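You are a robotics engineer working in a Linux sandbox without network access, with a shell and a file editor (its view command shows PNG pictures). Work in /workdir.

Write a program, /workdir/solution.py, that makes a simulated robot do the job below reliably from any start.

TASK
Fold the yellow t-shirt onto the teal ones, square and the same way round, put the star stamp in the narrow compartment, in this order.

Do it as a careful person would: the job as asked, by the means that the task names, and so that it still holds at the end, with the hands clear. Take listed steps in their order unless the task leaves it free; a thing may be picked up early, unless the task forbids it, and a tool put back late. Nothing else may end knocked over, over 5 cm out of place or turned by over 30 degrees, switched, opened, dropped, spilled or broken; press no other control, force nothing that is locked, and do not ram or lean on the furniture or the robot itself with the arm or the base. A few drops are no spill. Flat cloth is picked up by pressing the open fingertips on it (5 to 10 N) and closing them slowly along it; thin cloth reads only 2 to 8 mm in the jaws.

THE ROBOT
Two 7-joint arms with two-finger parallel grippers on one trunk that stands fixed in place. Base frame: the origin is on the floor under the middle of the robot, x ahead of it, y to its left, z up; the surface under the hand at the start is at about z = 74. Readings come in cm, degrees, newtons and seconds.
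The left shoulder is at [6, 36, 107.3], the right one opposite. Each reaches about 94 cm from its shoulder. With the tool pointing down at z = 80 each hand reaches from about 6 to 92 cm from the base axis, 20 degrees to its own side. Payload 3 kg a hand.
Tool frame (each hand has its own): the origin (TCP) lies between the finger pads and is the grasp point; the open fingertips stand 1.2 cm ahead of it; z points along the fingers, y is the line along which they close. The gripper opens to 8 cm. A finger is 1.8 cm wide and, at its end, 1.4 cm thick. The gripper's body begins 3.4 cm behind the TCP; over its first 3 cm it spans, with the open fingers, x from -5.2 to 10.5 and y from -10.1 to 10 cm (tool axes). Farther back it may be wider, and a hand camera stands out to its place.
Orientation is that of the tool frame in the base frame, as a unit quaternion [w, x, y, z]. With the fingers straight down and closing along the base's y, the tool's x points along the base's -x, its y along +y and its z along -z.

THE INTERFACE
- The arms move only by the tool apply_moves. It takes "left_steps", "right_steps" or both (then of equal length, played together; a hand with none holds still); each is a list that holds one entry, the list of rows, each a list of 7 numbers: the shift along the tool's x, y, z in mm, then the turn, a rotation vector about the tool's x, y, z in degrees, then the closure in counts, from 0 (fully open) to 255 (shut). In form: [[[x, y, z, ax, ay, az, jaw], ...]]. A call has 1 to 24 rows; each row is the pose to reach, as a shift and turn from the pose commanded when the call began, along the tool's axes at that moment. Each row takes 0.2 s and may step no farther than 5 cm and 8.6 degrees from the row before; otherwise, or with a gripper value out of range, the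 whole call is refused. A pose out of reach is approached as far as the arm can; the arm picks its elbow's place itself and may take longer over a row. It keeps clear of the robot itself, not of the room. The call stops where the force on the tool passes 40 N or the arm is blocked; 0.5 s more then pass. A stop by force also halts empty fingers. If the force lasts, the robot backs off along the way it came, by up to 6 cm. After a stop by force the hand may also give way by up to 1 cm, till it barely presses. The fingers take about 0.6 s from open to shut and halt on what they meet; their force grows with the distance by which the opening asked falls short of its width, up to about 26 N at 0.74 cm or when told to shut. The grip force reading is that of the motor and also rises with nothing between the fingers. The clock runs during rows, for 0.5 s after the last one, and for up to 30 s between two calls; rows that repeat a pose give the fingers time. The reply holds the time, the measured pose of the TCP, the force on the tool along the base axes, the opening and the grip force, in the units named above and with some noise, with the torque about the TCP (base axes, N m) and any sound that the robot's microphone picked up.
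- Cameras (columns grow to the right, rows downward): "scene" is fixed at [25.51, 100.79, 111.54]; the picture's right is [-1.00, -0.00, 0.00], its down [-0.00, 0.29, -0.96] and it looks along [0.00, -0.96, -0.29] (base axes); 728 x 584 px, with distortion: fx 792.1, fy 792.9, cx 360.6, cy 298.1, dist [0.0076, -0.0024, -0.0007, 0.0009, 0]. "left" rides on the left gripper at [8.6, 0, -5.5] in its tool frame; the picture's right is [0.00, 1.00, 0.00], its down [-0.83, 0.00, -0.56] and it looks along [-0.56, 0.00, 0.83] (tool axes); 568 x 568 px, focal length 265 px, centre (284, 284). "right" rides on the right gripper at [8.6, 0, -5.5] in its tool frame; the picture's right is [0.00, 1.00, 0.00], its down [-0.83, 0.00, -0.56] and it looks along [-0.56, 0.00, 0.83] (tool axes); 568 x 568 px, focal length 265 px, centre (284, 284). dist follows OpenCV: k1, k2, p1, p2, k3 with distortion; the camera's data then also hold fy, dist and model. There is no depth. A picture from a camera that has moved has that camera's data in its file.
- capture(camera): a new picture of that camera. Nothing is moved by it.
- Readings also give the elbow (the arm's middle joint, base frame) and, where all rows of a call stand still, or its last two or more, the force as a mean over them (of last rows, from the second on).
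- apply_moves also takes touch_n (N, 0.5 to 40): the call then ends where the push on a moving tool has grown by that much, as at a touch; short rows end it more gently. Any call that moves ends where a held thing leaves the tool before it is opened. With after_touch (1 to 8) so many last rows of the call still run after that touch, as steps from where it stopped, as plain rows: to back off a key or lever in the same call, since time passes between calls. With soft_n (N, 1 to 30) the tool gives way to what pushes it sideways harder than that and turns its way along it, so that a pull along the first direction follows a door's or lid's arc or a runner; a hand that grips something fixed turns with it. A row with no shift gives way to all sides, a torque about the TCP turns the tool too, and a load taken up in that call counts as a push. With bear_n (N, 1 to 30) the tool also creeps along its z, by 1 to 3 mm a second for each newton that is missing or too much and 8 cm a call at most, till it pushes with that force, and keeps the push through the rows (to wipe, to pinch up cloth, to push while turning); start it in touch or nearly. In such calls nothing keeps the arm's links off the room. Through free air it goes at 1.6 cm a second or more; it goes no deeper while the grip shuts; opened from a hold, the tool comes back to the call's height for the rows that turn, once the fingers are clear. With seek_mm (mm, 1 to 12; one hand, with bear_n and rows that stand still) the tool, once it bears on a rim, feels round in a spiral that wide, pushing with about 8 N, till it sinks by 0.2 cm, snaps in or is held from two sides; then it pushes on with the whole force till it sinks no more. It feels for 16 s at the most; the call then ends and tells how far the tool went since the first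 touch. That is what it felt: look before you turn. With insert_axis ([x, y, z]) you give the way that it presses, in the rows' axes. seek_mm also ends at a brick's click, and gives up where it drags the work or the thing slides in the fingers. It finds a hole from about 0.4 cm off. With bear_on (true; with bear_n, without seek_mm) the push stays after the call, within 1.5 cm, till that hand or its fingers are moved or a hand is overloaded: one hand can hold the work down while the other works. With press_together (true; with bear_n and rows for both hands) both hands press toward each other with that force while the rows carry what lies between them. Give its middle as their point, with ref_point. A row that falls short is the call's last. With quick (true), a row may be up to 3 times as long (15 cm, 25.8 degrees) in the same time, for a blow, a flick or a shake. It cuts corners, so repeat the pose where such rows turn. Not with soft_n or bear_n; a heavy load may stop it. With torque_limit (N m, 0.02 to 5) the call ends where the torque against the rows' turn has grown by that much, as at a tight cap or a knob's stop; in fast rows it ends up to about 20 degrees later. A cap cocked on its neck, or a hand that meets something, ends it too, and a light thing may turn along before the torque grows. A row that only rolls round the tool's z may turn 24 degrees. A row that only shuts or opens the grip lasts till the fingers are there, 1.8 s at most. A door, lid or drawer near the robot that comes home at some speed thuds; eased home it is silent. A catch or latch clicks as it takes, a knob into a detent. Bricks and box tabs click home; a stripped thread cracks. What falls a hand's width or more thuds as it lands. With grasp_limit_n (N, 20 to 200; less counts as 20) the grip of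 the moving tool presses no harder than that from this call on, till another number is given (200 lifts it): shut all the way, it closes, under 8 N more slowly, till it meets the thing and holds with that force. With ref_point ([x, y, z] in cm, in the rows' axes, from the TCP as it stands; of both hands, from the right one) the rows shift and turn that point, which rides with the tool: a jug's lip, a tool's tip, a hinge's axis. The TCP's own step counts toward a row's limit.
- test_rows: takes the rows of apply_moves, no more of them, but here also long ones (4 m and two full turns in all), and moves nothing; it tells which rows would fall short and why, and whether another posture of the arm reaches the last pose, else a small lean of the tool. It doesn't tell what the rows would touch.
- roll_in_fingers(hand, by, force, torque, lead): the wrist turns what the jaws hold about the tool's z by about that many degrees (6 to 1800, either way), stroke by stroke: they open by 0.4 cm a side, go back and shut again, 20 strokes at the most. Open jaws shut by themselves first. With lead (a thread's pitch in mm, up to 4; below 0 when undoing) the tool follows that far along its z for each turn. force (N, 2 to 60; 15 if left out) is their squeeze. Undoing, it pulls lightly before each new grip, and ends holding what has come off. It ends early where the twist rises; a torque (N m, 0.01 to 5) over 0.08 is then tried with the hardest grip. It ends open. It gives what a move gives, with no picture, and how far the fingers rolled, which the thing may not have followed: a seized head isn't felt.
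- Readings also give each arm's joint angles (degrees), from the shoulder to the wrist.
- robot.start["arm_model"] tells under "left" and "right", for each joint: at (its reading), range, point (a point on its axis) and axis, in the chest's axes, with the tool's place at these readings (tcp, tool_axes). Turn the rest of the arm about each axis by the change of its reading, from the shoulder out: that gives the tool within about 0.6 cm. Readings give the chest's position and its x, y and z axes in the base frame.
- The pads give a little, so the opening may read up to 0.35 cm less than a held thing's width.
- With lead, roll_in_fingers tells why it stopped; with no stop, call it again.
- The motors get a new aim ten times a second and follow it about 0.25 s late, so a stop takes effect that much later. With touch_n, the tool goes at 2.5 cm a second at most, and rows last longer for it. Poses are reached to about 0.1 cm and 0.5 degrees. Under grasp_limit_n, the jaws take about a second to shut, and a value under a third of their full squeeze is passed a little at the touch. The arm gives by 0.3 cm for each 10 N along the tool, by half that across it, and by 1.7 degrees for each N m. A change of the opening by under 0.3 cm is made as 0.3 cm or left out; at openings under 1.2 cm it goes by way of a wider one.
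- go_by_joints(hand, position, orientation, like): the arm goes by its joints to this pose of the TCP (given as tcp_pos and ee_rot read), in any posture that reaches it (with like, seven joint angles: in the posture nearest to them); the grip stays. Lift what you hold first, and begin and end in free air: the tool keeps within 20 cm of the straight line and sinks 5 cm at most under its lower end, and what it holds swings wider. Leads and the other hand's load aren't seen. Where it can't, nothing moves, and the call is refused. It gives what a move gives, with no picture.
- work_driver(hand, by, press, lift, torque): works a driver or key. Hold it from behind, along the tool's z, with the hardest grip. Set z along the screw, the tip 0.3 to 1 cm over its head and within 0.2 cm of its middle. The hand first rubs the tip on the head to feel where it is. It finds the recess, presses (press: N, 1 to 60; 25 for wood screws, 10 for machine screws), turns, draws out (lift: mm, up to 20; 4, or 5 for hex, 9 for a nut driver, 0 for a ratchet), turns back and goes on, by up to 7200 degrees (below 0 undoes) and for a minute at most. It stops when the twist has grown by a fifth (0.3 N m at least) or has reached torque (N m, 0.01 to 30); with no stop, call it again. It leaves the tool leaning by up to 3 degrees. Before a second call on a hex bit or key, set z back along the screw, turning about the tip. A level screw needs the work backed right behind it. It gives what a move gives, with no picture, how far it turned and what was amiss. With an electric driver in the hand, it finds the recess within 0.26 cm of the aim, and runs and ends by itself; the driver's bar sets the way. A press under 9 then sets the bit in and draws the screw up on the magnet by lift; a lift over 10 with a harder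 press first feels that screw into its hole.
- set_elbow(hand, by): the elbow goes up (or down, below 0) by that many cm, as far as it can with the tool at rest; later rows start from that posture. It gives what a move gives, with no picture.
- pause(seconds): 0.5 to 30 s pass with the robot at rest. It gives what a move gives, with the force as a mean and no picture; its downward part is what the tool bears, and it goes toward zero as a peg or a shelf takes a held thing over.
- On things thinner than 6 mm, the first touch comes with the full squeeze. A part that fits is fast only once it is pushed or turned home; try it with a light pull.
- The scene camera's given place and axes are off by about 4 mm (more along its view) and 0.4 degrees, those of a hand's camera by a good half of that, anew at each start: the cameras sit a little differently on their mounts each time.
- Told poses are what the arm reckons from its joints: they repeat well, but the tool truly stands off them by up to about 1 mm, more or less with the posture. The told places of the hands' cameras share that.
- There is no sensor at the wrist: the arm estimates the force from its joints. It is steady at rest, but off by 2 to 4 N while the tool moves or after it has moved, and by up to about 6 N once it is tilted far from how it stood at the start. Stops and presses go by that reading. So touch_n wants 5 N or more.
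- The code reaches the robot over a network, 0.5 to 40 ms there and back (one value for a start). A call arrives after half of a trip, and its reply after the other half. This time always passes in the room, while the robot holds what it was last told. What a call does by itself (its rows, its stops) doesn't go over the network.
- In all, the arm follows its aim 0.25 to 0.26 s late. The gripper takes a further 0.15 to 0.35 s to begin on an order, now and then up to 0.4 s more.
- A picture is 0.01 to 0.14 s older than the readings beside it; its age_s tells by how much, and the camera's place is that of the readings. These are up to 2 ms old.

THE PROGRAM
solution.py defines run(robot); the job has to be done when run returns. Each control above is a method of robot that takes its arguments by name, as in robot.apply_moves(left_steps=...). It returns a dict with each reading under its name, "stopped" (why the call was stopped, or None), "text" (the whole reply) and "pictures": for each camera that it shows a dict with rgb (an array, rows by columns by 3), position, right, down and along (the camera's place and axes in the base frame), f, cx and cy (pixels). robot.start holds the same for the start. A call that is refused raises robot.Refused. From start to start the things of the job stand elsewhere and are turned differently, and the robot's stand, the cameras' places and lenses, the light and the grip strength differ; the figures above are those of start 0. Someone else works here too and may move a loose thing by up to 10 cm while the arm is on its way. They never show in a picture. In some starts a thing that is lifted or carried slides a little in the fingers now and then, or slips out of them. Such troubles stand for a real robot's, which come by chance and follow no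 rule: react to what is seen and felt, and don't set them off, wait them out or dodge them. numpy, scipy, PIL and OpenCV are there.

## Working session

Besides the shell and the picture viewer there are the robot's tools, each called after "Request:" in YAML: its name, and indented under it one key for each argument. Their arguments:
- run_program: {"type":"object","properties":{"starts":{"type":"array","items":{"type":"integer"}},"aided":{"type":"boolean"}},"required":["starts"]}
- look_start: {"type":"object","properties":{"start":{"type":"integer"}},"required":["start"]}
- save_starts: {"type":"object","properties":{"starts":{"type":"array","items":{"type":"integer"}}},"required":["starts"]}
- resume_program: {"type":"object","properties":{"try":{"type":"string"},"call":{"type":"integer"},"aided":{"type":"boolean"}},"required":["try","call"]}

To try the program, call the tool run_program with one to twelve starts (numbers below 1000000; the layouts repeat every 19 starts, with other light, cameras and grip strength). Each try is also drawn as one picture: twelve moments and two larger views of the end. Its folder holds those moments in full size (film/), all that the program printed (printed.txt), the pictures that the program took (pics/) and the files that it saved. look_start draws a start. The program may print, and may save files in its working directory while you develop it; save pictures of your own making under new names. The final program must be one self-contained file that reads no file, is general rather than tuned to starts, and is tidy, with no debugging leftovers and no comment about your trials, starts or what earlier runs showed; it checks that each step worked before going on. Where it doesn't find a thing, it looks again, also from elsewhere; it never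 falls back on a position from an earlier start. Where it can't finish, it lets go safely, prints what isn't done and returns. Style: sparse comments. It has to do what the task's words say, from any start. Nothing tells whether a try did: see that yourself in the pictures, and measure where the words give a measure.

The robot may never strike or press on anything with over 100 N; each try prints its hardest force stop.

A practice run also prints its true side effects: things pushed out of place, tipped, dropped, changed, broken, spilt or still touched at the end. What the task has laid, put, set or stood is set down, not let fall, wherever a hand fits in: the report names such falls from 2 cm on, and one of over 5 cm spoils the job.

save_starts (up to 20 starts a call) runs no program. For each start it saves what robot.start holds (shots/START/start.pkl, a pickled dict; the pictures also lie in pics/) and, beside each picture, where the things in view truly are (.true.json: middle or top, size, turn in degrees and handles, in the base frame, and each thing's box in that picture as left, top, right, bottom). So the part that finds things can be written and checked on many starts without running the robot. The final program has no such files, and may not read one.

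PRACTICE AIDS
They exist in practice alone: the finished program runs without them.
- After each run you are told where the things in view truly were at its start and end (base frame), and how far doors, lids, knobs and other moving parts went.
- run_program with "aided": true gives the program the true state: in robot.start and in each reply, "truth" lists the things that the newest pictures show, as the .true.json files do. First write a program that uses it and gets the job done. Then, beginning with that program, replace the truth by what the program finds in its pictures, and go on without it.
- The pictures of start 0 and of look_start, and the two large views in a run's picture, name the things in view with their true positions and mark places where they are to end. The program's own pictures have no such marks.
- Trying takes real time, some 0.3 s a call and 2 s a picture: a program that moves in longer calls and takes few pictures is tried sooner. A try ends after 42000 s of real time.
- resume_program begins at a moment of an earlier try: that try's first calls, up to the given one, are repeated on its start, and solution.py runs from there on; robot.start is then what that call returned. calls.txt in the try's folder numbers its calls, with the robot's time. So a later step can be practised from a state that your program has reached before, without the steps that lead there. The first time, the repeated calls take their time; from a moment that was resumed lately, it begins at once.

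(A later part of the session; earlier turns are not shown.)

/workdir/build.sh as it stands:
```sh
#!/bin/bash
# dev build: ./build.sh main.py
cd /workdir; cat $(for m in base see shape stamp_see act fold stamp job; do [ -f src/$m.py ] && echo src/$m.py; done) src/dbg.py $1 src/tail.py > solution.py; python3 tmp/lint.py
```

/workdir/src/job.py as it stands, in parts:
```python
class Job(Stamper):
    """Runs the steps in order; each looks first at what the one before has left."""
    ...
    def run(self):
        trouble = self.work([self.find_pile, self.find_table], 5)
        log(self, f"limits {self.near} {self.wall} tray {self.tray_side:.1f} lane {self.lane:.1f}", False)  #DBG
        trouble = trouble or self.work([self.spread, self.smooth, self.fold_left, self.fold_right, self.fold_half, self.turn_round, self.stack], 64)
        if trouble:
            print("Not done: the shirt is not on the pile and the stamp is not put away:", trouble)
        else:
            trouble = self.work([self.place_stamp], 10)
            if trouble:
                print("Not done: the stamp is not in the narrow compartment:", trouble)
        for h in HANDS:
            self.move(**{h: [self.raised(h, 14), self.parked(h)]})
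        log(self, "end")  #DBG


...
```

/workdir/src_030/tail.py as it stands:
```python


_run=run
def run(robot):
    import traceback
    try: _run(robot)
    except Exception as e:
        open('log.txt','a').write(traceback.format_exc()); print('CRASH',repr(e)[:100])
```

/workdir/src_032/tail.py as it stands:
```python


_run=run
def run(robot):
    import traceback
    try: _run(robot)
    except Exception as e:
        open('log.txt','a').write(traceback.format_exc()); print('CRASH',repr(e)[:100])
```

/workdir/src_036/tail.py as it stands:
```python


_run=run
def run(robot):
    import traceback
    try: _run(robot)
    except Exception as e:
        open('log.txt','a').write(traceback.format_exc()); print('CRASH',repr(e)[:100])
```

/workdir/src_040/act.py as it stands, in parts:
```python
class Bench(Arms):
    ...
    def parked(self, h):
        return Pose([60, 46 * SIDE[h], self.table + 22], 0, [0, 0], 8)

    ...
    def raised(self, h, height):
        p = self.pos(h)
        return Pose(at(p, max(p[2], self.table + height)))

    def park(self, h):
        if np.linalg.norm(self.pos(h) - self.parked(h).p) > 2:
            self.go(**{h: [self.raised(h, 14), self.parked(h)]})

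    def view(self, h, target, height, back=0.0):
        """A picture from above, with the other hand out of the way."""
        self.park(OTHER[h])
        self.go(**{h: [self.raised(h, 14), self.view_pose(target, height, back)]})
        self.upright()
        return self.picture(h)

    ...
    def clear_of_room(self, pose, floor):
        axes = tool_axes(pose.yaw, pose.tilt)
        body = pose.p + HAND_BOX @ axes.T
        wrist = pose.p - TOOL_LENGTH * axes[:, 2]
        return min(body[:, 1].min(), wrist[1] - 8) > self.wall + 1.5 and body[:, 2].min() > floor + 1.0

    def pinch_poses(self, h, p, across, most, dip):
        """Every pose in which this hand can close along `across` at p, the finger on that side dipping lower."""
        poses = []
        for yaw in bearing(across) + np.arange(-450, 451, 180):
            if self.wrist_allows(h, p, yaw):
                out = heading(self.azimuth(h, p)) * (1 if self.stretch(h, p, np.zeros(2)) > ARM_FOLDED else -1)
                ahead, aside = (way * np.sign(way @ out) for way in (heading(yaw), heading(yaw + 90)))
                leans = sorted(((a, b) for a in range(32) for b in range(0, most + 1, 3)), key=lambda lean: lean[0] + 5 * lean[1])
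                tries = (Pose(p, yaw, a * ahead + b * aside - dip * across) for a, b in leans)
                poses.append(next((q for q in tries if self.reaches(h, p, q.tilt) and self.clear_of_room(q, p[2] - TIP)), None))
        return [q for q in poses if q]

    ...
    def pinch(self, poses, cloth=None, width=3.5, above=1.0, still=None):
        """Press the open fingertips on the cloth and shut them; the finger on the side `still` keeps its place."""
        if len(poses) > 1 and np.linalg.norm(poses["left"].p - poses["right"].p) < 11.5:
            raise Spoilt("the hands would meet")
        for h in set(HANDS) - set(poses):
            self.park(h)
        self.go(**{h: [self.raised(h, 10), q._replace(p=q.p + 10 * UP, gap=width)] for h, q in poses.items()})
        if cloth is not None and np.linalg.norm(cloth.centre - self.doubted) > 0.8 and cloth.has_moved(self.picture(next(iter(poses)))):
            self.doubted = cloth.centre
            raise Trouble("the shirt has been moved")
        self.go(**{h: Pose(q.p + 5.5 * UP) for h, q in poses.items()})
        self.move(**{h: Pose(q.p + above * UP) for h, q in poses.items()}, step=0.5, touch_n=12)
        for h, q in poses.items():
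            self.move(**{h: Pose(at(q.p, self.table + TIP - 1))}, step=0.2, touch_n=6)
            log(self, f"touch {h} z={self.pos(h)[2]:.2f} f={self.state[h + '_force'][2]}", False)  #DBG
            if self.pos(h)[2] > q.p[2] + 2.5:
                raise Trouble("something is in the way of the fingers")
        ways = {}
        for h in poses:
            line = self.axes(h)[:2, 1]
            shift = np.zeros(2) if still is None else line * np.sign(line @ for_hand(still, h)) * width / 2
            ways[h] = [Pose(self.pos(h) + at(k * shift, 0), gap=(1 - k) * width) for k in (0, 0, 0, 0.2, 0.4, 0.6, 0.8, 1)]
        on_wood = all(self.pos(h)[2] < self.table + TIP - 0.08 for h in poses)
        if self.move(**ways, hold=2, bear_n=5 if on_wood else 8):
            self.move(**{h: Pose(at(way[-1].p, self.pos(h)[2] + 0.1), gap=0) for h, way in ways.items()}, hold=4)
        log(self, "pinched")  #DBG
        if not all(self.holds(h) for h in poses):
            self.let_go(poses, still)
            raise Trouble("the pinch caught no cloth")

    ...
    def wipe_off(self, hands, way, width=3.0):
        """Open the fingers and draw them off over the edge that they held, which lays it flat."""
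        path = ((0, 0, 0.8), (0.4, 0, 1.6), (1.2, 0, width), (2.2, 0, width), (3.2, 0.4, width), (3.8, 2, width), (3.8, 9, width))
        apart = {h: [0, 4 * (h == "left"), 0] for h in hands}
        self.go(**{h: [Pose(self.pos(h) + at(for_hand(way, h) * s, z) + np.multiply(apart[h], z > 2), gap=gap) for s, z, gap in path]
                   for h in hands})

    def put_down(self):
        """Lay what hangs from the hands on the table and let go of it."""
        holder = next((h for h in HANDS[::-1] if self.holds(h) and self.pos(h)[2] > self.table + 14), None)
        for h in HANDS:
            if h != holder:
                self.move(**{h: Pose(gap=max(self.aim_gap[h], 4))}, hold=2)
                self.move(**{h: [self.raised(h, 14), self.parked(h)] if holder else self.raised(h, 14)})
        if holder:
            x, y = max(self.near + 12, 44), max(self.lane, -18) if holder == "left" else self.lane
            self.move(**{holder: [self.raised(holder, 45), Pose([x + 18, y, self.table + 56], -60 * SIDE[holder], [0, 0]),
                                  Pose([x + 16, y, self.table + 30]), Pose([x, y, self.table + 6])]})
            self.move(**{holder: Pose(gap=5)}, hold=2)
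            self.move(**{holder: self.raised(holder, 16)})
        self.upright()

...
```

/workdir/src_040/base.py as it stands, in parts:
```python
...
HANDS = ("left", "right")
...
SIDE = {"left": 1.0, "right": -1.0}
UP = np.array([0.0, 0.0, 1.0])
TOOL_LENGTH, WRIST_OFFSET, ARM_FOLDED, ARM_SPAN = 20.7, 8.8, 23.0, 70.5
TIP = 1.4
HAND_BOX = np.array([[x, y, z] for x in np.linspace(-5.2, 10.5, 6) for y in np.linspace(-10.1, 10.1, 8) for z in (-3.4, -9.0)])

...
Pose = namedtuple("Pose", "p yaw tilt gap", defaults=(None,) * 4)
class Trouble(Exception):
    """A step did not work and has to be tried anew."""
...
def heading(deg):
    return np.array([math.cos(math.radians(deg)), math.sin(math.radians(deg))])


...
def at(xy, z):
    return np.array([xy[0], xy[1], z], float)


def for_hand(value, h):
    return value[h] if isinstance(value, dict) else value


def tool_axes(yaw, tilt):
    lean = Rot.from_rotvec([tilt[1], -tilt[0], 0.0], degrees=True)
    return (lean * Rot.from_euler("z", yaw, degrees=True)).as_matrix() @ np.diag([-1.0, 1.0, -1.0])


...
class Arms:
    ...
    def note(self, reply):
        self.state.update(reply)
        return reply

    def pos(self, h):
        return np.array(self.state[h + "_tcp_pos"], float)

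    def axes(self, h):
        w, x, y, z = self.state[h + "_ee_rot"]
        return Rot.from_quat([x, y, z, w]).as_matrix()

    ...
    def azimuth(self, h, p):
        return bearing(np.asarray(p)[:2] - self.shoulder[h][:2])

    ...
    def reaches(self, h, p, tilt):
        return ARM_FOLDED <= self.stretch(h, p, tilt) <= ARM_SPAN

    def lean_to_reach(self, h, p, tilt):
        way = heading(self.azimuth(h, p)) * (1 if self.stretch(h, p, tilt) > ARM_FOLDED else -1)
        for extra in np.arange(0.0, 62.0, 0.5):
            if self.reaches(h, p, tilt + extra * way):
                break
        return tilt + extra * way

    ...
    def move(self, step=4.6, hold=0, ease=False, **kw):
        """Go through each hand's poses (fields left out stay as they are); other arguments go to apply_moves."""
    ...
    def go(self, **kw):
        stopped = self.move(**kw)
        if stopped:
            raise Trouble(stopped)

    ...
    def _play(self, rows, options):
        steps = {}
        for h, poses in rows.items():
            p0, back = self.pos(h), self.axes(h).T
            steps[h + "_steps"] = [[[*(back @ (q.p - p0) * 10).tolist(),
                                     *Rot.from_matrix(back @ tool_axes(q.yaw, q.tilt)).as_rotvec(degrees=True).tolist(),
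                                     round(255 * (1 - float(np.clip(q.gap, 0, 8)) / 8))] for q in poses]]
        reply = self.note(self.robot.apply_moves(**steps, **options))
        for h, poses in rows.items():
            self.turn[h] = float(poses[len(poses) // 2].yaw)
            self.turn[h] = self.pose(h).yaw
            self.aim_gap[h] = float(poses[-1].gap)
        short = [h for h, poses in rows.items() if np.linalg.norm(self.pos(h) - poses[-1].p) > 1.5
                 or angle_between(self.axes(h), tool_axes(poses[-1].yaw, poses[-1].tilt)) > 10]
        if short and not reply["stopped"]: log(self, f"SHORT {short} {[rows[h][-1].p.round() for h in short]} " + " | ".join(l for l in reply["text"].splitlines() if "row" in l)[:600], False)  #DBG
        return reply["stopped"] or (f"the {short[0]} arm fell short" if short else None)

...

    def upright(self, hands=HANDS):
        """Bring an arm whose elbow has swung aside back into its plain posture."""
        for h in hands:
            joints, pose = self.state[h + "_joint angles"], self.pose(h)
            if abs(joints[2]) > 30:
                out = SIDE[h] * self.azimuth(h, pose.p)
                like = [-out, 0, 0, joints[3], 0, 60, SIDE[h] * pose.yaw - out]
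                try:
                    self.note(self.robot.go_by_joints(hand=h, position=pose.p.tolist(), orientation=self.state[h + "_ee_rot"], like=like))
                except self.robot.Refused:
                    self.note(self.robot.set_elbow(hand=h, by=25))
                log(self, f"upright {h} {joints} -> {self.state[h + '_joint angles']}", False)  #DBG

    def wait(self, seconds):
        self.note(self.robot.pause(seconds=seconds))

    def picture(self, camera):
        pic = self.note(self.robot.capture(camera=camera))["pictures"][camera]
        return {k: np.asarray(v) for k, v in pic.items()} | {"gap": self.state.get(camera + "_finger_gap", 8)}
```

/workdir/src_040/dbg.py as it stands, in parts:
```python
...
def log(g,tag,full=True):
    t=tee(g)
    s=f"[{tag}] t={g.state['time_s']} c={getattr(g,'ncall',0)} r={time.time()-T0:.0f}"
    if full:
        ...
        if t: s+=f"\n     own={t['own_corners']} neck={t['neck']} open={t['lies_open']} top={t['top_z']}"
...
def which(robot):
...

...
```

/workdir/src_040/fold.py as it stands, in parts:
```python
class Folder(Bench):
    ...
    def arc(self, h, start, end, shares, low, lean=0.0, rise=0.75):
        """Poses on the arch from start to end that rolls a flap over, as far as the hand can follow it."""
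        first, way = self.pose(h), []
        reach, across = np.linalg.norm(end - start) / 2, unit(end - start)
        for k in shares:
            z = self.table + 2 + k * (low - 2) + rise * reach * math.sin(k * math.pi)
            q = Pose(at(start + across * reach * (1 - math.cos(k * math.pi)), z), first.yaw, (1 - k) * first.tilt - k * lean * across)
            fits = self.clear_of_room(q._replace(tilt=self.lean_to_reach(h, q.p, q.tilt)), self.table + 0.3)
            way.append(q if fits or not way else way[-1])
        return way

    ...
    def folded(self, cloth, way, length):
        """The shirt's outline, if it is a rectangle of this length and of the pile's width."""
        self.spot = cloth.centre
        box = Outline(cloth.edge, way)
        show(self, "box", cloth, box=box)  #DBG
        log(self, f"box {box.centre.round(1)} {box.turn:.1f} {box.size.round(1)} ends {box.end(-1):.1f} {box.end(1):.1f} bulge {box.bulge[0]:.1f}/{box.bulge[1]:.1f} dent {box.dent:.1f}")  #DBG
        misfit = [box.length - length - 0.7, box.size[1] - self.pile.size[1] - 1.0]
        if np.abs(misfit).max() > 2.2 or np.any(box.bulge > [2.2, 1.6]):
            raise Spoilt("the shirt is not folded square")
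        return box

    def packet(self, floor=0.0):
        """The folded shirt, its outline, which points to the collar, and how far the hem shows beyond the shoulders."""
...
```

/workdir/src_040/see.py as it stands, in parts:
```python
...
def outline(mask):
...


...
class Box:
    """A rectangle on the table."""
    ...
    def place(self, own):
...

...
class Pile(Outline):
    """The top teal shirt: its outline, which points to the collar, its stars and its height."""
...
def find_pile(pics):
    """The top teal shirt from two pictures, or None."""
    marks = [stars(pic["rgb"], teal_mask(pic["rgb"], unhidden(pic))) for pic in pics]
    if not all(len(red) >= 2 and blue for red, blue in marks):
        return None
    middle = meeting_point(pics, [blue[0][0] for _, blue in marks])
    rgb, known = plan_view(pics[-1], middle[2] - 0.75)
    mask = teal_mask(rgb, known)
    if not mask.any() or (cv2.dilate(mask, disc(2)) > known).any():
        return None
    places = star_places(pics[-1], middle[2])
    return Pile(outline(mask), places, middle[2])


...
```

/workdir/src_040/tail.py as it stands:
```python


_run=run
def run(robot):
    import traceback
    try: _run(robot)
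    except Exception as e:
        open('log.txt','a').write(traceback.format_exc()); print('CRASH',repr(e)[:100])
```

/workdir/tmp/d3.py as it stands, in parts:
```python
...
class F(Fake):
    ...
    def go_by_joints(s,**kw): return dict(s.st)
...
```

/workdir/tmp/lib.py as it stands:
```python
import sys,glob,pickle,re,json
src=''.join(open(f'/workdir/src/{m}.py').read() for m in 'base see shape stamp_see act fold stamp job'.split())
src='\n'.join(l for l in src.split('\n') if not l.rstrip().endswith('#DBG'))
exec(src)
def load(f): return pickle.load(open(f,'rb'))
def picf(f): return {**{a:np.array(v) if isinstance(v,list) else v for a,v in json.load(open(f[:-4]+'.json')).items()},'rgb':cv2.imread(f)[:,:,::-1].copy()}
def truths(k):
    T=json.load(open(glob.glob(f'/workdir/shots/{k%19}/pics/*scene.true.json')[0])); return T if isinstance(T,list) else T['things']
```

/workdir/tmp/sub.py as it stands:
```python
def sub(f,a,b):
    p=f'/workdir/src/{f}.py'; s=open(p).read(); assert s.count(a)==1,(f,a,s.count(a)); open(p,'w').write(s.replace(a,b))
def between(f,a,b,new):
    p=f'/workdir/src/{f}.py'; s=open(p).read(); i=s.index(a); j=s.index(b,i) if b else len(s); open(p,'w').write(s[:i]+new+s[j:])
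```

View /workdir/tmp/t.png

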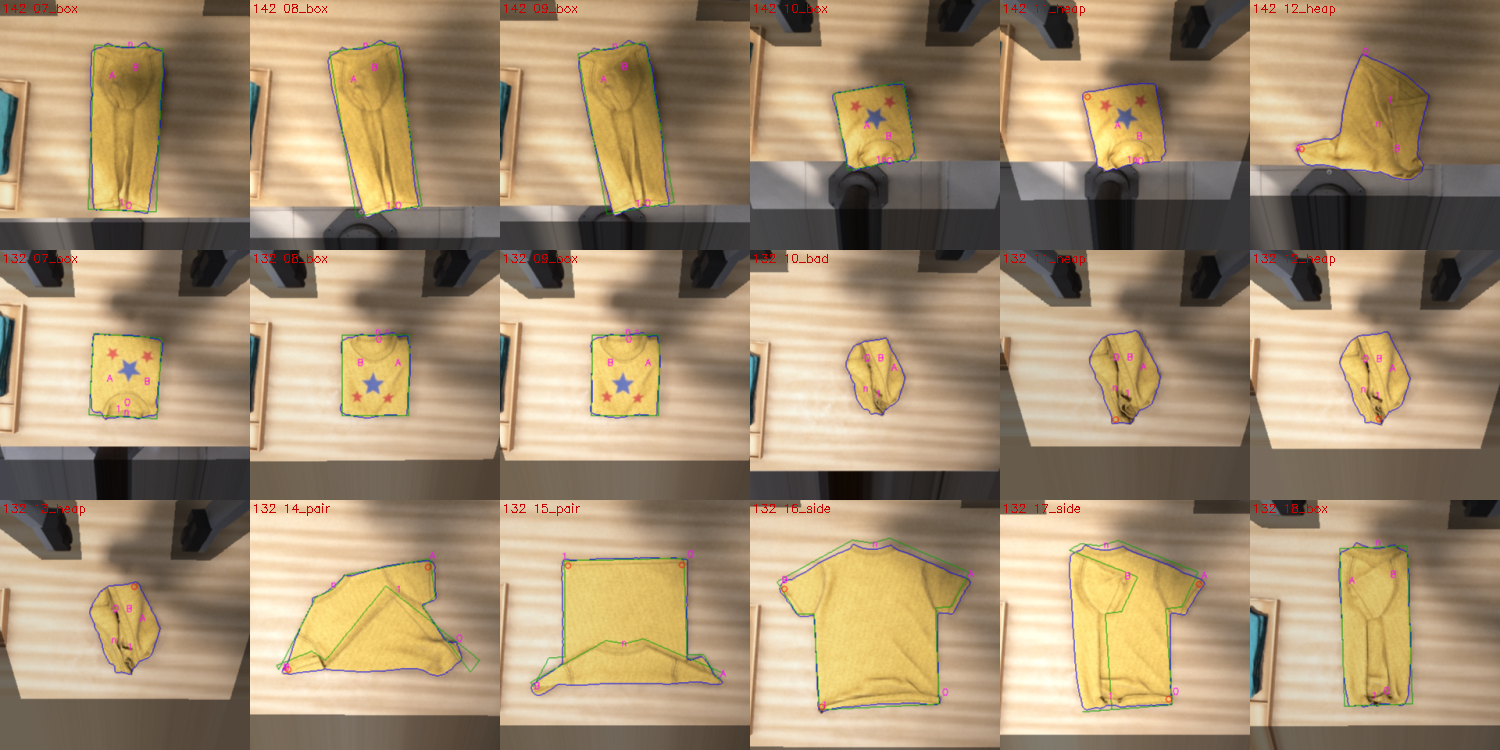

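```bash
cd /workdir && python3 - <<'E'
exec(open('/workdir/tmp/sub.py').read())
sub('base','''        for extra in np.arange(0.0, 62.0, 0.5):
''','''        for extra in np.arange(0.0, max(MOST_LEAN - tilt @ way, 0.1), 0.5):
''')
sub('base','TIP = 1.4\n','TIP, MOST_LEAN = 1.4, 68.0\n')
between('base','    def upright(self','    def wait(self','''    def by_joints(self, h, pose):
        """Go to the pose in the arm's plain posture; gives what stopped it."""
        out = SIDE[h] * self.azimuth(h, pose.p)
        like = [-out, 0, 0, self.state[h + "_joint angles"][3], 0, 60, SIDE[h] * pose.yaw - out]
        orientation = np.roll(Rot.from_matrix(tool_axes(pose.yaw, pose.tilt)).as_quat(), 1)
        try:
            reply = self.note(self.robot.go_by_joints(hand=h, position=pose.p.tolist(), orientation=orientation.tolist(), like=like))
        except self.robot.Refused as error:
            return str(error)
        self.turn[h] = float(pose.yaw)
        log(self, f"by joints {h} -> {self.state[h + '_joint angles']}", False)  #DBG
        return reply["stopped"]

    def upright(self):
        """Bring an arm whose elbow has swung aside back into its plain posture."""
        for h in HANDS:
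            if abs(self.state[h + "_joint angles"][2]) > 30 and self.by_joints(h, self.pose(h)):
                self.note(self.robot.set_elbow(hand=h, by=25))

''')
between('base','    def wait(self','    def picture(self','')
sub('act','''    def park(self, h):
        if np.linalg.norm(self.pos(h) - self.parked(h).p) > 2:
            self.go(**{h: [self.raised(h, 14), self.parked(h)]})
''','''    def retire(self, h):
        """Go to the parking place, by the joints if the arm is stuck; gives what stopped it."""
        stopped = self.move(**{h: [self.raised(h, 14), self.parked(h)]})
        return self.by_joints(h, self.parked(h)) if stopped and FELL_SHORT in stopped else stopped

    def park(self, h):
        stopped = np.linalg.norm(self.pos(h) - self.parked(h).p) > 2 and self.retire(h)
        if stopped:
            raise Trouble(stopped)
''')
sub('base','''(f"the {short[0]} arm fell short" if short else None)''','''(f"the {short[0]} arm {FELL_SHORT}" if short else None)''')
sub('base','''UP = np.array([0.0, 0.0, 1.0])
''','''UP = np.array([0.0, 0.0, 1.0])
FELL_SHORT = "fell short"
''')
sub('act','''                self.move(**{h: [self.raised(h, 14), self.parked(h)] if holder else self.raised(h, 14)})
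''','''                self.retire(h)
''')
sub('job','''            self.move(**{h: [self.raised(h, 14), self.parked(h)]})
''','''            self.retire(h)
''')
sub('act','''    def pinch_poses(self''','''    def can_follow(self, h, pose):
        """Whether the hand can take this pose, leaning as far as it must."""
        pose = pose._replace(tilt=self.lean_to_reach(h, pose.p, pose.tilt))
        return self.reaches(h, pose.p, pose.tilt) and self.clear_of_room(pose, self.table + 0.3)

    def within_reach(self, h, pose):
        """The pose, drawn toward the shoulder if need be."""
        tries = (pose._replace(p=pose.p - at(shift * heading(self.azimuth(h, pose.p)), 0)) for shift in np.arange(0, 6, 0.25))
        return next((q for q in tries if self.reaches(h, q.p, q.tilt) or self.can_follow(h, q)), pose)

    def pinch_poses(self''')
between('act','''        apart = {h: [0, 4''','''    def put_down''','''        ways = {}
        for h in hands:
            here, apart = self.pose(h), np.array([0, 4 * (h == "left"), 0])
            ways[h] = [self.within_reach(h, here._replace(p=here.p + at(for_hand(way, h) * s, z) + apart * (z > 2), gap=gap)) for s, z, gap in path]
        self.go(**ways)

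''')
sub('fold','''            fits = self.clear_of_room(q._replace(tilt=self.lean_to_reach(h, q.p, q.tilt)), self.table + 0.3)
            way.append(q if fits or not way else way[-1])
''','''            way.append(q if self.can_follow(h, q) or not way else way[-1])
''')
sub('fold','''        misfit = [box.length - length - 0.7, box.size[1] - self.pile.size[1] - 1.0]
        if np.abs(misfit).max() > 2.2 or np.any(box.bulge > [2.2, 1.6]):
''','''        misfit = [box.length - length - 0.5, box.size[1] - self.pile.size[1] - 1.0]
        if np.any(np.abs(misfit) > [2.4, 2.2]) or np.any(box.bulge > [2.2, 1.6]):
''')
sub('see','''    return Pile(outline(mask), places, middle[2])''','''    return None if places is None else Pile(outline(mask), places, middle[2])''')
E
grep -n "\.wait(\|upright(" src/*.py; cat > tmp/n1.py <<'E'
exec(open('/workdir/tmp/lib.py').read())
class R: 
    start=load('/workdir/shots/6/start.pkl'); Refused=Exception
g=Job(R); g.wall=-69
for p in ([81.6,-13.8,121.2],[81.6,-13.8,110],[70.5,-21.8,79.1],[70.5,-23,79.1],[70.5,-25.6,81]):
    p=np.array(p); t=g.lean_to_reach('left',p,np.zeros(2)); q=Pose(p,0,np.zeros(2),0); print(p,t.round(),np.linalg.norm(t).round(),g.reaches('left',p,t),g.can_follow('left',q),g.within_reach('left',q).p.round(1))
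E
python3 tmp/n1.py; grep -n "" runs/040_start139/calls.txt | sed -n 92,100p | cut -c1-300; cat runs/040_start*/log.txt | grep -A0 "^\[over\]" | sed 's/.*L=/L=/' | cut -c1-100 | awk 'NR%2==1'
```

```text
src/act.py:39:        self.upright()
src/act.py:227:        self.upright()
src/base.py:213:    def upright(self):
[ 81.6 -13.8 121.2] [ 48. -32.] 58.0 True True [ 81.6 -13.8 121.2]
[ 81.6 -13.8 110. ] [ 38. -25.] 46.0 True True [ 81.6 -13.8 110. ]
[ 70.5 -21.8  79.1] [ 21. -19.] 29.0 True False [ 70.3 -21.6  79.1]
[ 70.5 -23.   79.1] [ 25. -23.] 34.0 True False [ 69.8 -22.3  79.1]
[ 70.5 -25.6  81. ] [ 36. -34.] 50.0 True False [ 69.6 -24.7  81. ]
92:92 193.4 s apply_moves
93:93 194.5 s apply_moves
94:94 195.2 s apply_moves
95:95 195.9 s go_by_joints
96:96 197.4 s apply_moves
97:97 198.2 s apply_moves
98:98 198.9 s apply_moves
99:99 200.8 s apply_moves
100:100 201.5 s apply_moves
L=[68.3,-15.3,76.2] 0.61 R=[36.9,-11.0,76.3] 0.25 j=[38,72,3,43][29,20,6,48]
L=[37.8,-19.0,76.3] 0.23 R=[68.7,-13.2,76.3] 0.31 j=[38,43,19,60][16,46,4,23]
L=[66.9,-11.4,76.2] 0.29 R=[35.2,-3.6,76.3] 0.24 j=[26,68,20,45][32,24,11,65]
L=[35.8,-12.4,76.3] 0.24 R=[67.2,-5.0,76.3] 0.29 j=[24,40,26,76][21,49,7,33]
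L=[67.1,-8.9,76.4] 0.26 R=[35.9,-3.7,76.4] 0.31 j=[36,62,0,39][34,23,10,57]
L=[36.2,-13.0,76.4] 0.29 R=[64.5,-1.9,76.3] 0.31 j=[37,37,18,60][25,48,6,29]
L=[66.7,-10.8,76.3] 0.26 R=[37.1,-3.5,76.3] 0.31 j=[23,68,24,47][45,24,1,48]
L=[36.0,-13.1,76.3] 0.26 R=[66.4,-5.0,76.4] 0.26 j=[23,42,28,81][33,48,-6,24]
L=[67.5,-10.4,76.3] 0.34 R=[35.3,-6.0,76.3] 0.26 j=[31,66,10,43][35,22,7,57]
L=[34.9,-15.4,76.3] 0.22 R=[66.1,-5.9,76.3] 0.28 j=[35,40,20,74][23,47,4,26]
L=[69.3,-12.5,76.2] 0.38 R=[37.0,-6.9,76.3] 0.34 j=[41,72,-8,36][30,22,9,54]
L=[35.5,-18.0,76.3] 0.29 R=[66.9,-9.6,76.4] 0.29 j=[46,40,15,51][18,46,6,28]
L=[66.3,-22.5,79.0] 0.31 R=[34.8,-18.9,76.3] 0.25 j=[41,72,6,50][27,16,0,37]
L=[34.6,-29.1,76.4] 0.22 R=[65.2,-19.2,76.4] 0.31 j=[46,52,20,80][11,40,4,17]
L=[68.0,-11.2,76.3] 0.32 R=[36.4,-3.7,76.4] 0.24 j=[29,70,16,43][29,24,13,65]
L=[36.6,-13.8,76.3] 0.24 R=[69.7,-8.2,76.3] 0.44 j=[27,41,25,75][15,51,10,30]
L=[70.0,-18.4,79.0] 0.25 R=[37.9,-12.8,76.3] 0.45 j=[39,71,3,43][21,20,9,50]
L=[37.2,-22.9,76.3] 0.31 R=[69.4,-14.8,76.3] 0.48 j=[41,47,19,65][10,47,9,25]
L=[68.8,-17.7,76.3] 0.24 R=[36.9,-10.2,76.3] 0.26 j=[38,73,4,42][28,20,7,52]
L=[37.4,-19.1,76.4] 0.26 R=[69.8,-14.2,76.3] 0.24 j=[36,44,22,58][16,47,3,24]
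L=[70.5,-21.8,79.1] 0.31 R=[38.9,-16.0,76.3] 0.27 j=[43,75,-2,41][10,20,14,57]
L=[68.8,-15.9,76.4] 0.3 R=[36.6,-8.6,76.3] 0.24 j=[38,73,4,40][31,21,7,55]
L=[37.5,-17.6,76.4] 0.3 R=[69.7,-12.5,76.2] 0.3 j=[35,42,21,57][18,48,3,24]
L=[67.0,-20.2,76.2] 0.28 R=[36.9,-12.9,76.3] 0.24 j=[43,73,0,42][8,22,19,70]
L=[36.9,-22.2,76.4] 0.24 R=[68.6,-16.3,76.4] 0.32 j=[43,45,18,56][16,45,1,20]
L=[77.0,-6.3,76.4] 0.34 R=[44.4,-3.1,76.4] 0.34 j=[23,74,14,39][18,30,19,58]
L=[43.8,-12.7,76.3] 0.27 R=[75.6,-5.5,76.3] 0.27 j=[20,44,27,64][14,64,15,31]
L=[76.3,-10.3,78.9] 0.29 R=[44.8,-3.4,76.4] 0.32 j=[25,74,16,39][33,29,6,47]
L=[44.6,-14.0,76.3] 0.25 R=[75.9,-6.3,76.5] 0.25 j=[18,47,30,63][23,62,1,25]
```

```bash
cd /workdir && python3 - <<'E' > tmp/piles.txt
exec(open('/workdir/tmp/lib.py').read())
out=[]
for k in range(19):
    t=max((t for t in truths(k) if 'teal' in t['name']),key=lambda t:t['centre'][2]); out.append([*t['centre'][:2],t['yaw']+90])
print("PILES =",out)
E
cat tmp/piles.txt; cat > tmp/e20.py <<E


LIMIT=9000
$(cat tmp/piles.txt)
def run(robot):
    g = Job(robot); g.wall=-64; g.near=30
    k = which(robot)
    lean = {0:(6,6),1:(12,6),2:(6,12),3:(12,12),4:(16,4),5:(10,2)}[k]
    lean = dict(zip(HANDS, lean))
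    for n,(x,y,turn) in enumerate(PILES):
      for sep in (12.6,):
        pile = Box([x-0.4,y],turn,[20.9,17.6]); packet=Box([48,max(y-42,-26)],0,[21,17])
        held={h:(17.4,SIDE[h]*sep/2) for h in HANDS}; yaws={'left':-90,'right':90}
        for h in HANDS: g.retire(h)
        g.upright(); g.view('right',packet.centre,38)
        out=[]
        def carry(box, foot, level, way, **kw):
            s=g.move(**{h: [Pose(at(box.place([foot + ahead * hang, across]), level + up * hang), yaws[h] + box.turn, -lean[h] * SIDE[h] * box.axes[1])
                           for ahead, up in way] for h, (hang, across) in held.items()}, **kw)
            out.append(s and s[:30]); return s
        g.move(**{h:Pose(at(packet.place([7,SIDE[h]*6.8]),86),yaws[h],[-7,0],1) for h in HANDS})
        carry(packet,-10.5,82,[(1, 0.1), (0.9, 0.4), (0.6, 0.85), (0.5, 1.15)])
        carry(pile,-9.7-2.5,78+7,[(0,1)],ease=True,hold=1)
        carry(pile,-9.7,78+3.2,[(-0.13, 0.88), (0.15, 0.86), (0.45, 0.66), (0.8, 0.28), (0.92, 0.08), (0.97, 0.02)], step=2.5)
        log(g,f"RES {n} {x} {y} {turn} {out} j={np.round(g.state['left_joint angles'][:3])} {np.round(g.state['right_joint angles'][:3])}",False)
        g.move(**{h:Pose(g.pos(h)+[3,4*(h=='left'),9]) for h in HANDS})
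E
./build.sh tmp/e20.py
```

```text
PILES = [[52.9, 21.0, 0.0], [55.0, 21.9, -15.0], [50.5, 12.6, -19.0], [47.6, 23.9, 0.0], [59.3, 19.9, 18.0], [49.7, 23.2, 19.0], [58.8, 13.4, 4.0], [51.9, 18.1, -1.0], [54.9, 15.6, -7.0], [62.3, 29.6, -4.0], [63.2, 28.7, -4.0], [48.6, 14.5, -7.0], [60.2, 26.1, -4.0], [57.5, 20.4, -4.0], [58.0, 28.1, -8.0], [54.3, 22.3, 14.0], [63.2, 18.7, 7.0], [48.2, 21.2, 11.0], [49.1, 30.6, -3.0]]
```

Request:
run_program:
  starts: [0,1,2,3,4]
  aided: true

```text
start 0: the program ran to its end; ended at 540 s after 189 calls; force stops 0; side effects: none; picture: runs/041_start0/film.png
truly, at the start (base frame, cm): yellow t-shirt middle [67.3, -50.1, 76.2], its own corners (two of the hem, then the upper outer ends) [[62.6, -53.0, 74.3], [67.7, -49.4, 74.2], [71.4, -55.8, 74.1], [61.4, -39.3, 74.2]], the middle of its top edge [71.4, -46.0, 74.2], 22% lying open; star stamp middle [35.4, 46.5, 77.1], turned -88.0 degrees; narrow compartment top [37.0, 21.1, 74.5], turned -90.0 degrees; folded teal t-shirt middle [52.9, 21.0, 77.6], turned -90.0 degrees; folded teal t-shirt middle [53.6, 21.0, 75.5], turned -91.0 degrees; shirt tray middle [49.9, 21.1, 74.8], turned -90.0 degrees
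truly, at the end (base frame, cm): yellow t-shirt middle [67.3, -50.1, 76.2], its own corners (two of the hem, then the upper outer ends) [[62.6, -53.0, 74.3], [67.7, -49.4, 74.2], [71.4, -55.8, 74.1], [61.4, -39.3, 74.2]], the middle of its top edge [71.4, -46.0, 74.2], 22% lying open; star stamp middle [35.4, 46.5, 77.1], turned -88.0 degrees; narrow compartment top [37.0, 21.1, 74.5], turned -90.0 degrees; folded teal t-shirt middle [52.9, 21.0, 77.6], turned -90.0 degrees; folded teal t-shirt middle [53.6, 21.0, 75.5], turned -91.0 degrees; shirt tray middle [49.9, 21.1, 74.8], turned -90.0 degrees; towel middle [63.4, 69.0, 76.4], its own corners [[58.9, 81.5, 74.1], [68.9, 70.8, 74.1], [51.9, 60.8, 74.5], [66.0, 80.0, 76.7]], 16% lying open

start 1: the program ran to its end; ended at 510 s after 183 calls; force stops 0; side effects: none; picture: runs/041_start1/film.png
truly, at the start (base frame, cm): yellow t-shirt middle [71.3, -41.3, 76.2], its own corners (two of the hem, then the upper outer ends) [[67.0, -44.9, 74.3], [71.5, -40.6, 74.2], [76.1, -46.4, 74.1], [63.9, -31.4, 74.2]], the middle of its top edge [74.7, -36.7, 74.2], 22% lying open; star stamp middle [40.8, 49.8, 77.1], turned -118.0 degrees; narrow compartment top [39.7, 26.4, 74.5], turned -106.0 degrees; folded teal t-shirt middle [55.0, 21.9, 77.6], turned -105.0 degrees; folded teal t-shirt middle [55.6, 21.6, 75.5], turned -106.0 degrees; shirt tray middle [52.1, 22.9, 74.8], turned -106.0 degrees
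truly, at the end (base frame, cm): yellow t-shirt middle [71.3, -41.3, 76.2], its own corners (two of the hem, then the upper outer ends) [[67.0, -44.9, 74.3], [71.5, -40.6, 74.2], [76.1, -46.4, 74.1], [63.9, -31.4, 74.2]], the middle of its top edge [74.7, -36.7, 74.2], 22% lying open; star stamp middle [40.8, 49.8, 77.1], turned -118.0 degrees; narrow compartment top [39.7, 26.4, 74.5], turned -106.0 degrees; folded teal t-shirt middle [55.0, 21.9, 77.6], turned -105.0 degrees; folded teal t-shirt middle [55.6, 21.6, 75.5], turned -106.0 degrees; shirt tray middle [52.1, 22.9, 74.8], turned -106.0 degrees; towel middle [63.3, 74.0, 76.4], its own corners [[58.9, 86.5, 74.1], [68.9, 75.8, 74.1], [51.9, 65.8, 74.5], [66.0, 85.0, 76.7]], 16% lying open

start 2: the program ran to its end; ended at 533 s after 186 calls; force stops 0; side effects: none; picture: runs/041_start2/film.png
truly, at the start (base frame, cm): yellow t-shirt middle [59.5, -49.4, 76.2], its own corners (two of the hem, then the upper outer ends) [[55.3, -53.0, 74.3], [59.8, -48.8, 74.2], [64.4, -54.5, 74.1], [52.2, -39.6, 74.2]], the middle of its top edge [63.0, -44.8, 74.2], 22% lying open; star stamp middle [33.5, 40.4, 77.1], turned -100.0 degrees; narrow compartment top [35.5, 18.1, 74.5], turned -109.0 degrees; folded teal t-shirt middle [50.5, 12.6, 77.6], turned -109.0 degrees; folded teal t-shirt middle [51.0, 12.5, 75.5], turned -110.0 degrees; shirt tray middle [47.6, 13.8, 74.8], turned -109.0 degrees
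truly, at the end (base frame, cm): yellow t-shirt middle [59.5, -49.4, 76.2], its own corners (two of the hem, then the upper outer ends) [[55.3, -53.0, 74.3], [59.8, -48.8, 74.2], [64.4, -54.5, 74.1], [52.2, -39.6, 74.2]], the middle of its top edge [63.0, -44.8, 74.2], 22% lying open; star stamp middle [33.5, 40.4, 77.1], turned -100.0 degrees; narrow compartment top [35.5, 18.1, 74.5], turned -109.0 degrees; folded teal t-shirt middle [50.5, 12.6, 77.6], turned -109.0 degrees; folded teal t-shirt middle [51.0, 12.5, 75.5], turned -110.0 degrees; shirt tray middle [47.6, 13.8, 74.8], turned -109.0 degrees; towel middle [58.4, 64.0, 76.4], its own corners [[53.9, 76.5, 74.1], [64.0, 65.8, 74.1], [46.9, 55.8, 74.5], [61.0, 74.9, 76.7]], 16% lying open

start 3: the program ran to its end; ended at 523 s after 186 calls; force stops 0; side effects: none; picture: runs/041_start3/film.png
truly, at the start (base frame, cm): yellow t-shirt middle [63.2, -49.6, 76.2], its own corners (two of the hem, then the upper outer ends) [[58.2, -52.0, 74.3], [63.6, -49.0, 74.2], [66.6, -55.7, 74.1], [58.6, -38.2, 74.2]], the middle of its top edge [67.7, -46.0, 74.2], 22% lying open; star stamp middle [32.0, 45.9, 77.1], turned -84.0 degrees; narrow compartment top [31.7, 24.3, 74.5], turned -91.0 degrees; folded teal t-shirt middle [47.6, 23.9, 77.6], turned -90.0 degrees; folded teal t-shirt middle [48.3, 23.9, 75.5], turned -91.0 degrees; shirt tray middle [44.5, 24.1, 74.8], turned -91.0 degrees
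truly, at the end (base frame, cm): yellow t-shirt middle [63.2, -49.6, 76.2], its own corners (two of the hem, then the upper outer ends) [[58.2, -52.0, 74.3], [63.6, -49.0, 74.2], [66.6, -55.7, 74.1], [58.6, -38.2, 74.2]], the middle of its top edge [67.7, -46.0, 74.2], 22% lying open; star stamp middle [32.0, 45.9, 77.1], turned -84.0 degrees; narrow compartment top [31.7, 24.3, 74.5], turned -91.0 degrees; folded teal t-shirt middle [47.6, 23.9, 77.6], turned -90.0 degrees; folded teal t-shirt middle [48.3, 23.9, 75.5], turned -91.0 degrees; shirt tray middle [44.5, 24.1, 74.8], turned -91.0 degrees; towel middle [58.4, 69.0, 76.4], its own corners [[53.9, 81.5, 74.1], [63.9, 70.8, 74.1], [46.9, 60.8, 74.5], [61.0, 80.0, 76.7]], 16% lying open

start 4: the program ran to its end; ended at 514 s after 183 calls; force stops 0; side effects: none; picture: runs/041_start4/film.png
truly, at the start (base frame, cm): yellow t-shirt middle [74.8, -48.6, 76.2], its own corners (two of the hem, then the upper outer ends) [[70.8, -52.4, 74.3], [75.0, -47.9, 74.2], [79.9, -53.4, 74.1], [67.0, -39.1, 74.1]], the middle of its top edge [78.0, -43.8, 74.2], 22% lying open; star stamp middle [42.0, 45.1, 77.1], turned -115.0 degrees; narrow compartment top [44.1, 15.2, 74.5], turned -72.0 degrees; folded teal t-shirt middle [59.3, 19.9, 77.6], turned -72.0 degrees; folded teal t-shirt middle [60.0, 20.4, 75.5], turned -73.0 degrees; shirt tray middle [56.4, 19.1, 74.8], turned -72.0 degrees
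truly, at the end (base frame, cm): yellow t-shirt middle [74.8, -48.6, 76.2], its own corners (two of the hem, then the upper outer ends) [[70.8, -52.4, 74.3], [75.0, -47.9, 74.2], [79.9, -53.4, 74.1], [67.0, -39.1, 74.1]], the middle of its top edge [78.0, -43.8, 74.2], 22% lying open; star stamp middle [42.0, 45.1, 77.1], turned -115.0 degrees; narrow compartment top [44.1, 15.2, 74.5], turned -72.0 degrees; folded teal t-shirt middle [59.3, 19.9, 77.6], turned -72.0 degrees; folded teal t-shirt middle [60.0, 20.4, 75.5], turned -73.0 degrees; shirt tray middle [56.4, 19.1, 74.8], turned -72.0 degrees; towel middle [68.4, 69.0, 76.4], its own corners [[63.9, 81.5, 74.1], [73.9, 70.8, 74.1], [56.9, 60.8, 74.5], [71.0, 80.0, 76.7]], 16% lying open
```

```bash
cd /workdir && for s in 0 1 2 3 4; do echo "== lean set $s"; grep -E "RES|SHORT|Trace|Error" runs/041_start$s/log.txt | grep -v "None,None,None" | cut -c1-260 | sed 's/out of reach,approached as far as the arm can//'; done
```

```text
== lean set 0
== lean set 1
== lean set 2
== lean set 3
== lean set 4
```

```bash
cd /workdir && grep -E "RES" runs/041_start0/log.txt | cut -c1-160; grep -h "carry\]" runs/040_start132/log.txt | cut -c1-160; grep -h -E "^\[(left|right) " runs/040_start132/log.txt | cut -c1-80
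```

```text
[RES 0 52.9 21.0 0.0 [None,None,None] j=[ 2. 25.  6.] [23. 54. 26.]] t=24.0 c=8 r=15
[RES 1 55.0 21.9 -15.0 [None,None,None] j=[-51.  56.  62.] [15. 56. 35.]] t=50.3 c=17 r=30
[RES 2 50.5 12.6 -19.0 [None,None,None] j=[-42.  54.  61.] [10. 39. 29.]] t=79.4 c=28 r=46
[RES 3 47.6 23.9 0.0 [None,None,None] j=[-70.  54.  69.] [16. 57. 40.]] t=106.7 c=38 r=60
[RES 4 59.3 19.9 18.0 [None,None,None] j=[-11.  30.  18.] [27. 70. 24.]] t=138.6 c=49 r=76
[RES 5 49.7 23.2 19.0 [None,None,None] j=[-3. 18.  8.] [25. 61. 31.]] t=161.4 c=58 r=88
[RES 6 58.8 13.4 4.0 [None,None,None] j=[-37.  51.  53.] [11. 57. 32.]] t=188.5 c=67 r=102
[RES 7 51.9 18.1 -1.0 [None,None,None] j=[-51.  48.  60.] [-105.  -56.  137.]] t=217.5 c=77 r=117
[RES 8 54.9 15.6 -7.0 [None,None,None] j=[-44.  54.  59.] [17. 48. 25.]] t=250.3 c=88 r=133
[RES 9 62.3 29.6 -4.0 [None,None,None] j=[-51.  58.  57.] [28. 75. 30.]] t=278.7 c=98 r=146
[RES 10 63.2 28.7 -4.0 [None,None,None] j=[-9. 38. 11.] [30. 74. 23.]] t=310.5 c=109 r=164
[RES 11 48.6 14.5 -7.0 [None,None,None] j=[-48.  48.  61.] [-98. -49. 136.]] t=337.8 c=118 r=179
[RES 12 60.2 26.1 -4.0 [None,None,None] j=[-3. 34.  6.] [29. 71. 26.]] t=369.1 c=129 r=196
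[RES 13 57.5 20.4 -4.0 [None,None,None] j=[-46.  52.  57.] [15. 62. 36.]] t=396.6 c=138 r=211
[RES 14 58.0 28.1 -8.0 [None,None,None] j=[ 129.  -51. -125.] [32. 70. 24.]] t=427.7 c=149 r=227
[RES 15 54.3 22.3 14.0 [None,None,None] j=[ 0. 24.  5.] [23. 66. 33.]] t=456.6 c=159 r=242
[RES 16 63.2 18.7 7.0 [None,None,None] j=[-37.  52.  50.] [20. 73. 35.]] t=482.7 c=168 r=255
[RES 17 48.2 21.2 11.0 [None,None,None] j=[-4. 18. 11.] [25. 52. 25.]] t=511.2 c=179 r=271
[RES 18 49.1 30.6 -3.0 [None,None,None] j=[ 117.  -39. -124.] [30. 63. 32.]] t=538.8 c=188 r=286
[carry] t=326.5 c=137 r=5310 L=[45.7,-2.0,101.7] 0.72 R=[45.6,-15.5,102.4] 0.7 j=[1,3,42,-50][-3,-17,28,-76]
[carry] t=330.3 c=138 r=5373 L=[36.6,37.6,102.6] 0.72 R=[36.2,24.2,103.2] 0.7 j=[-11,-42,5,-106][26,27,43,-12]
[carry] t=1299.0 c=552 r=11373 L=[46.4,-3.6,101.2] 0.62 R=[44.2,-17.2,101.4] 0.6 j=[-2,7,46,-56][0,-20,25,-69]
[carry] t=1302.9 c=553 r=11416 L=[36.4,37.8,102.2] 0.62 R=[36.0,24.1,102.3] 0.6 j=[-13,-42,7,-107][27,27,42,-13]
[carry] t=1306.7 c=555 r=11460 L=[55.6,37.0,81.2] 0.62 R=[55.0,23.2,81.3] 0.62 j=[-9,20,7,-103][30,61,30,-25]
[left crease off [0.  0.3]] t=192.9 c=80 r=3856
[left [74.6 -2.1 75.4] yaw -92 tilt [ -4. -10.]] t=229.9 c=94 r=4413
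[right [ 74.5 -15.9  75.4] yaw 88 tilt [-4.  0.]] t=229.9 c=94 r=4413
[left [56.4 -2.  75.4] yaw -90 tilt [-7.  0.]] t=305.8 c=129 r=5071
[right [ 56.8 -15.5  75.4] yaw 90 tilt [-7.  0.]] t=305.8 c=129 r=5071
[left crease off [-0.1 -0.9]] t=598.4 c=262 r=6948
[left [73.3  1.5 75.4] yaw -88 tilt [-4. -0.]] t=633.6 c=276 r=7170
[right [ 73.5 -12.8  75.4] yaw 92 tilt [-4. -0.]] t=633.6 c=276 r=7170
[left crease off [-0.2  0.2]] t=1173.6 c=496 r=10792
[left [73.6 -1.7 75.4] yaw -92 tilt [-4. -2.]] t=1206.9 c=510 r=10899
[right [ 74.3 -16.1  75.4] yaw 88 tilt [-4.  0.]] t=1206.9 c=510 r=10899
[left [56.9 -5.2 75.4] yaw -99 tilt [-7.  1.]] t=1279.3 c=544 r=11215
[right [ 54.7 -19.   75.4] yaw 81 tilt [-7.  1.]] t=1279.3 c=544 r=11215
[left [58.5 37.4 80.2] yaw -92 tilt [-7.  0.]] t=1332.1 c=565 r=11571
[right [58.3 22.8 80.2] yaw 88 tilt [-7.  6.]] t=1332.1 c=565 r=11571
```

```bash
cd /workdir && cat > tmp/e21.py <<'E'


LIMIT=9000
def run(robot):
    g = Job(robot); g.wall=-64; g.near=28
    for sep,lean in [(13.4,(6,6)),(12.8,(6,6)),(12.2,(6,6)),(12.8,(10,6)),(12.2,(10,6)),(11.6,(10,6)),(12.8,(6,10)),(12.2,(6,10)),(11.6,(6,10)),(12.2,(10,10)),(11.6,(10,10)),(11.6,(14,6)),(11.6,(6,14))]:
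        lean = dict(zip(HANDS, lean))
        pile = Box([48.71,30.43],-2.6,[20.9,17.6]); packet=Box([47.9,-8.7],-0.4,[21,17])
        held={'left':(17.35,6.65-(13.4-sep)/2),'right':(17.85,-6.75+(13.4-sep)/2)}; yaws={'left':-90,'right':90}
        for h in HANDS: g.retire(h); g.by_joints(h,g.parked(h))
        g.view('left',[48.7,41],34); g.view('left',[48.7,30],34); g.view('right',packet.centre,38)
        out=[]
        def carry(box, foot, level, way, **kw):
            s=g.move(**{h: [Pose(at(box.place([foot + ahead * hang, across]), level + up * hang), yaws[h] + box.turn, -lean[h] * SIDE[h] * box.axes[1])
                           for ahead, up in way] for h, (hang, across) in held.items()}, **kw)
            out.append(s and s[:30]); log(g,'carry'); return s
        P={h:Pose(at(packet.place([6.5,SIDE[h]*6.75]),85.4),yaws[h],[-7,0],4) for h in HANDS}
        g.move(**{h:[g.raised(h,10),P[h]] for h in HANDS})
        g.move(**{h:Pose(P[h].p-8*UP,gap=0.7) for h in HANDS}); log(g,'pinched')
        carry(packet,-10.9,76,[(1, 0.1), (0.9, 0.4), (0.6, 0.85), (0.5, 1.15),(0.5,1.5)],step=3.5,hold=2)
        carry(pile,-9.95-2.5,78.19+7,[(0,1)],ease=True,hold=3)
        carry(pile,-9.95,78.19+2.6,[(-0.13, 0.88), (0.15, 0.86), (0.45, 0.66), (0.8, 0.28), (0.92, 0.08), (0.97, 0.02)], step=2.5)
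        log(g,f"RES {sep} {list(lean.values())} {out} j={np.round(g.state['left_joint angles'])} {np.round(g.state['right_joint angles'])}",False)
        g.move(**{h:Pose(g.pos(h)+[3,4*(h=='left'),9]) for h in HANDS})
E
./build.sh tmp/e21.py
```

```text
(no output)
```

Request:
run_program:
  starts: [132]
  aided: true

```text
start 132: the program ran to its end; ended at 2 s after 1 calls; force stops 0; side effects: none; picture: runs/042_start132/film.png
truly, at the start (base frame, cm): yellow t-shirt middle [65.0, -44.1, 76.2], its own corners (two of the hem, then the upper outer ends) [[59.5, -44.4, 74.3], [65.6, -43.7, 74.2], [65.8, -51.1, 74.1], [65.1, -31.8, 74.2]], the middle of its top edge [70.6, -42.5, 74.2], 22% lying open; star stamp middle [31.0, 47.5, 77.1], turned -102.0 degrees; narrow compartment top [33.2, 31.9, 74.5], turned -94.0 degrees; folded teal t-shirt middle [49.1, 30.6, 77.6], turned -93.0 degrees; folded teal t-shirt middle [49.7, 30.4, 75.5], turned -94.0 degrees; shirt tray middle [46.0, 31.0, 74.8], turned -94.0 degrees
truly, at the end (base frame, cm): yellow t-shirt middle [65.0, -44.1, 76.2], its own corners (two of the hem, then the upper outer ends) [[59.5, -44.4, 74.3], [65.6, -43.7, 74.2], [65.8, -51.1, 74.1], [65.1, -31.8, 74.2]], the middle of its top edge [70.6, -42.5, 74.2], 22% lying open; star stamp middle [31.0, 47.5, 77.1], turned -102.0 degrees; narrow compartment top [33.2, 31.9, 74.5], turned -94.0 degrees; folded teal t-shirt middle [49.1, 30.6, 77.6], turned -93.0 degrees; folded teal t-shirt middle [49.7, 30.4, 75.5], turned -94.0 degrees; shirt tray middle [46.0, 31.0, 74.8], turned -94.0 degrees; towel middle [58.3, 74.0, 76.4], its own corners [[53.9, 86.5, 74.1], [63.9, 75.8, 74.1], [46.9, 65.8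, 74.5], [61.0, 85.0, 76.7]], 16% lying open
CRASH AttributeError("'list' object has no attribute 'tolist'")
```

```bash
cd /workdir && grep -v "^     own" runs/042_start132/log.txt | head -9 | cut -c1-200;  grep -E "RES|SHORT|Trace|Error" runs/042_start132/log.txt | cut -c1-230 | sed 's/out of reach,approached as far as the arm can//'
```

```text
Traceback (most recent call last):
  File "solution.py", line 1766, in run
    try: _run(robot)
         ~~~~^^^^^^^
  File "solution.py", line 1746, in run
    for h in HANDS: g.retire(h); g.by_joints(h,g.parked(h))
                                 ~~~~~~~~~~~^^^^^^^^^^^^^^^
  File "solution.py", line 206, in by_joints
    reply = self.note(self.robot.go_by_joints(hand=h, position=pose.p.tolist(), orientation=orientation.tolist(), like=like))
Traceback (most recent call last):
AttributeError: 'list' object has no attribute 'tolist'
```

```bash
cd /workdir && python3 - <<'E'
exec(open('/workdir/tmp/sub.py').read())
sub('base','position=pose.p.tolist(), orientation=orientation.tolist(), like=like','position=list(map(float, pose.p)), orientation=orientation.tolist(), like=like')
E
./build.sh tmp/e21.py
```

```text
(no output)
```

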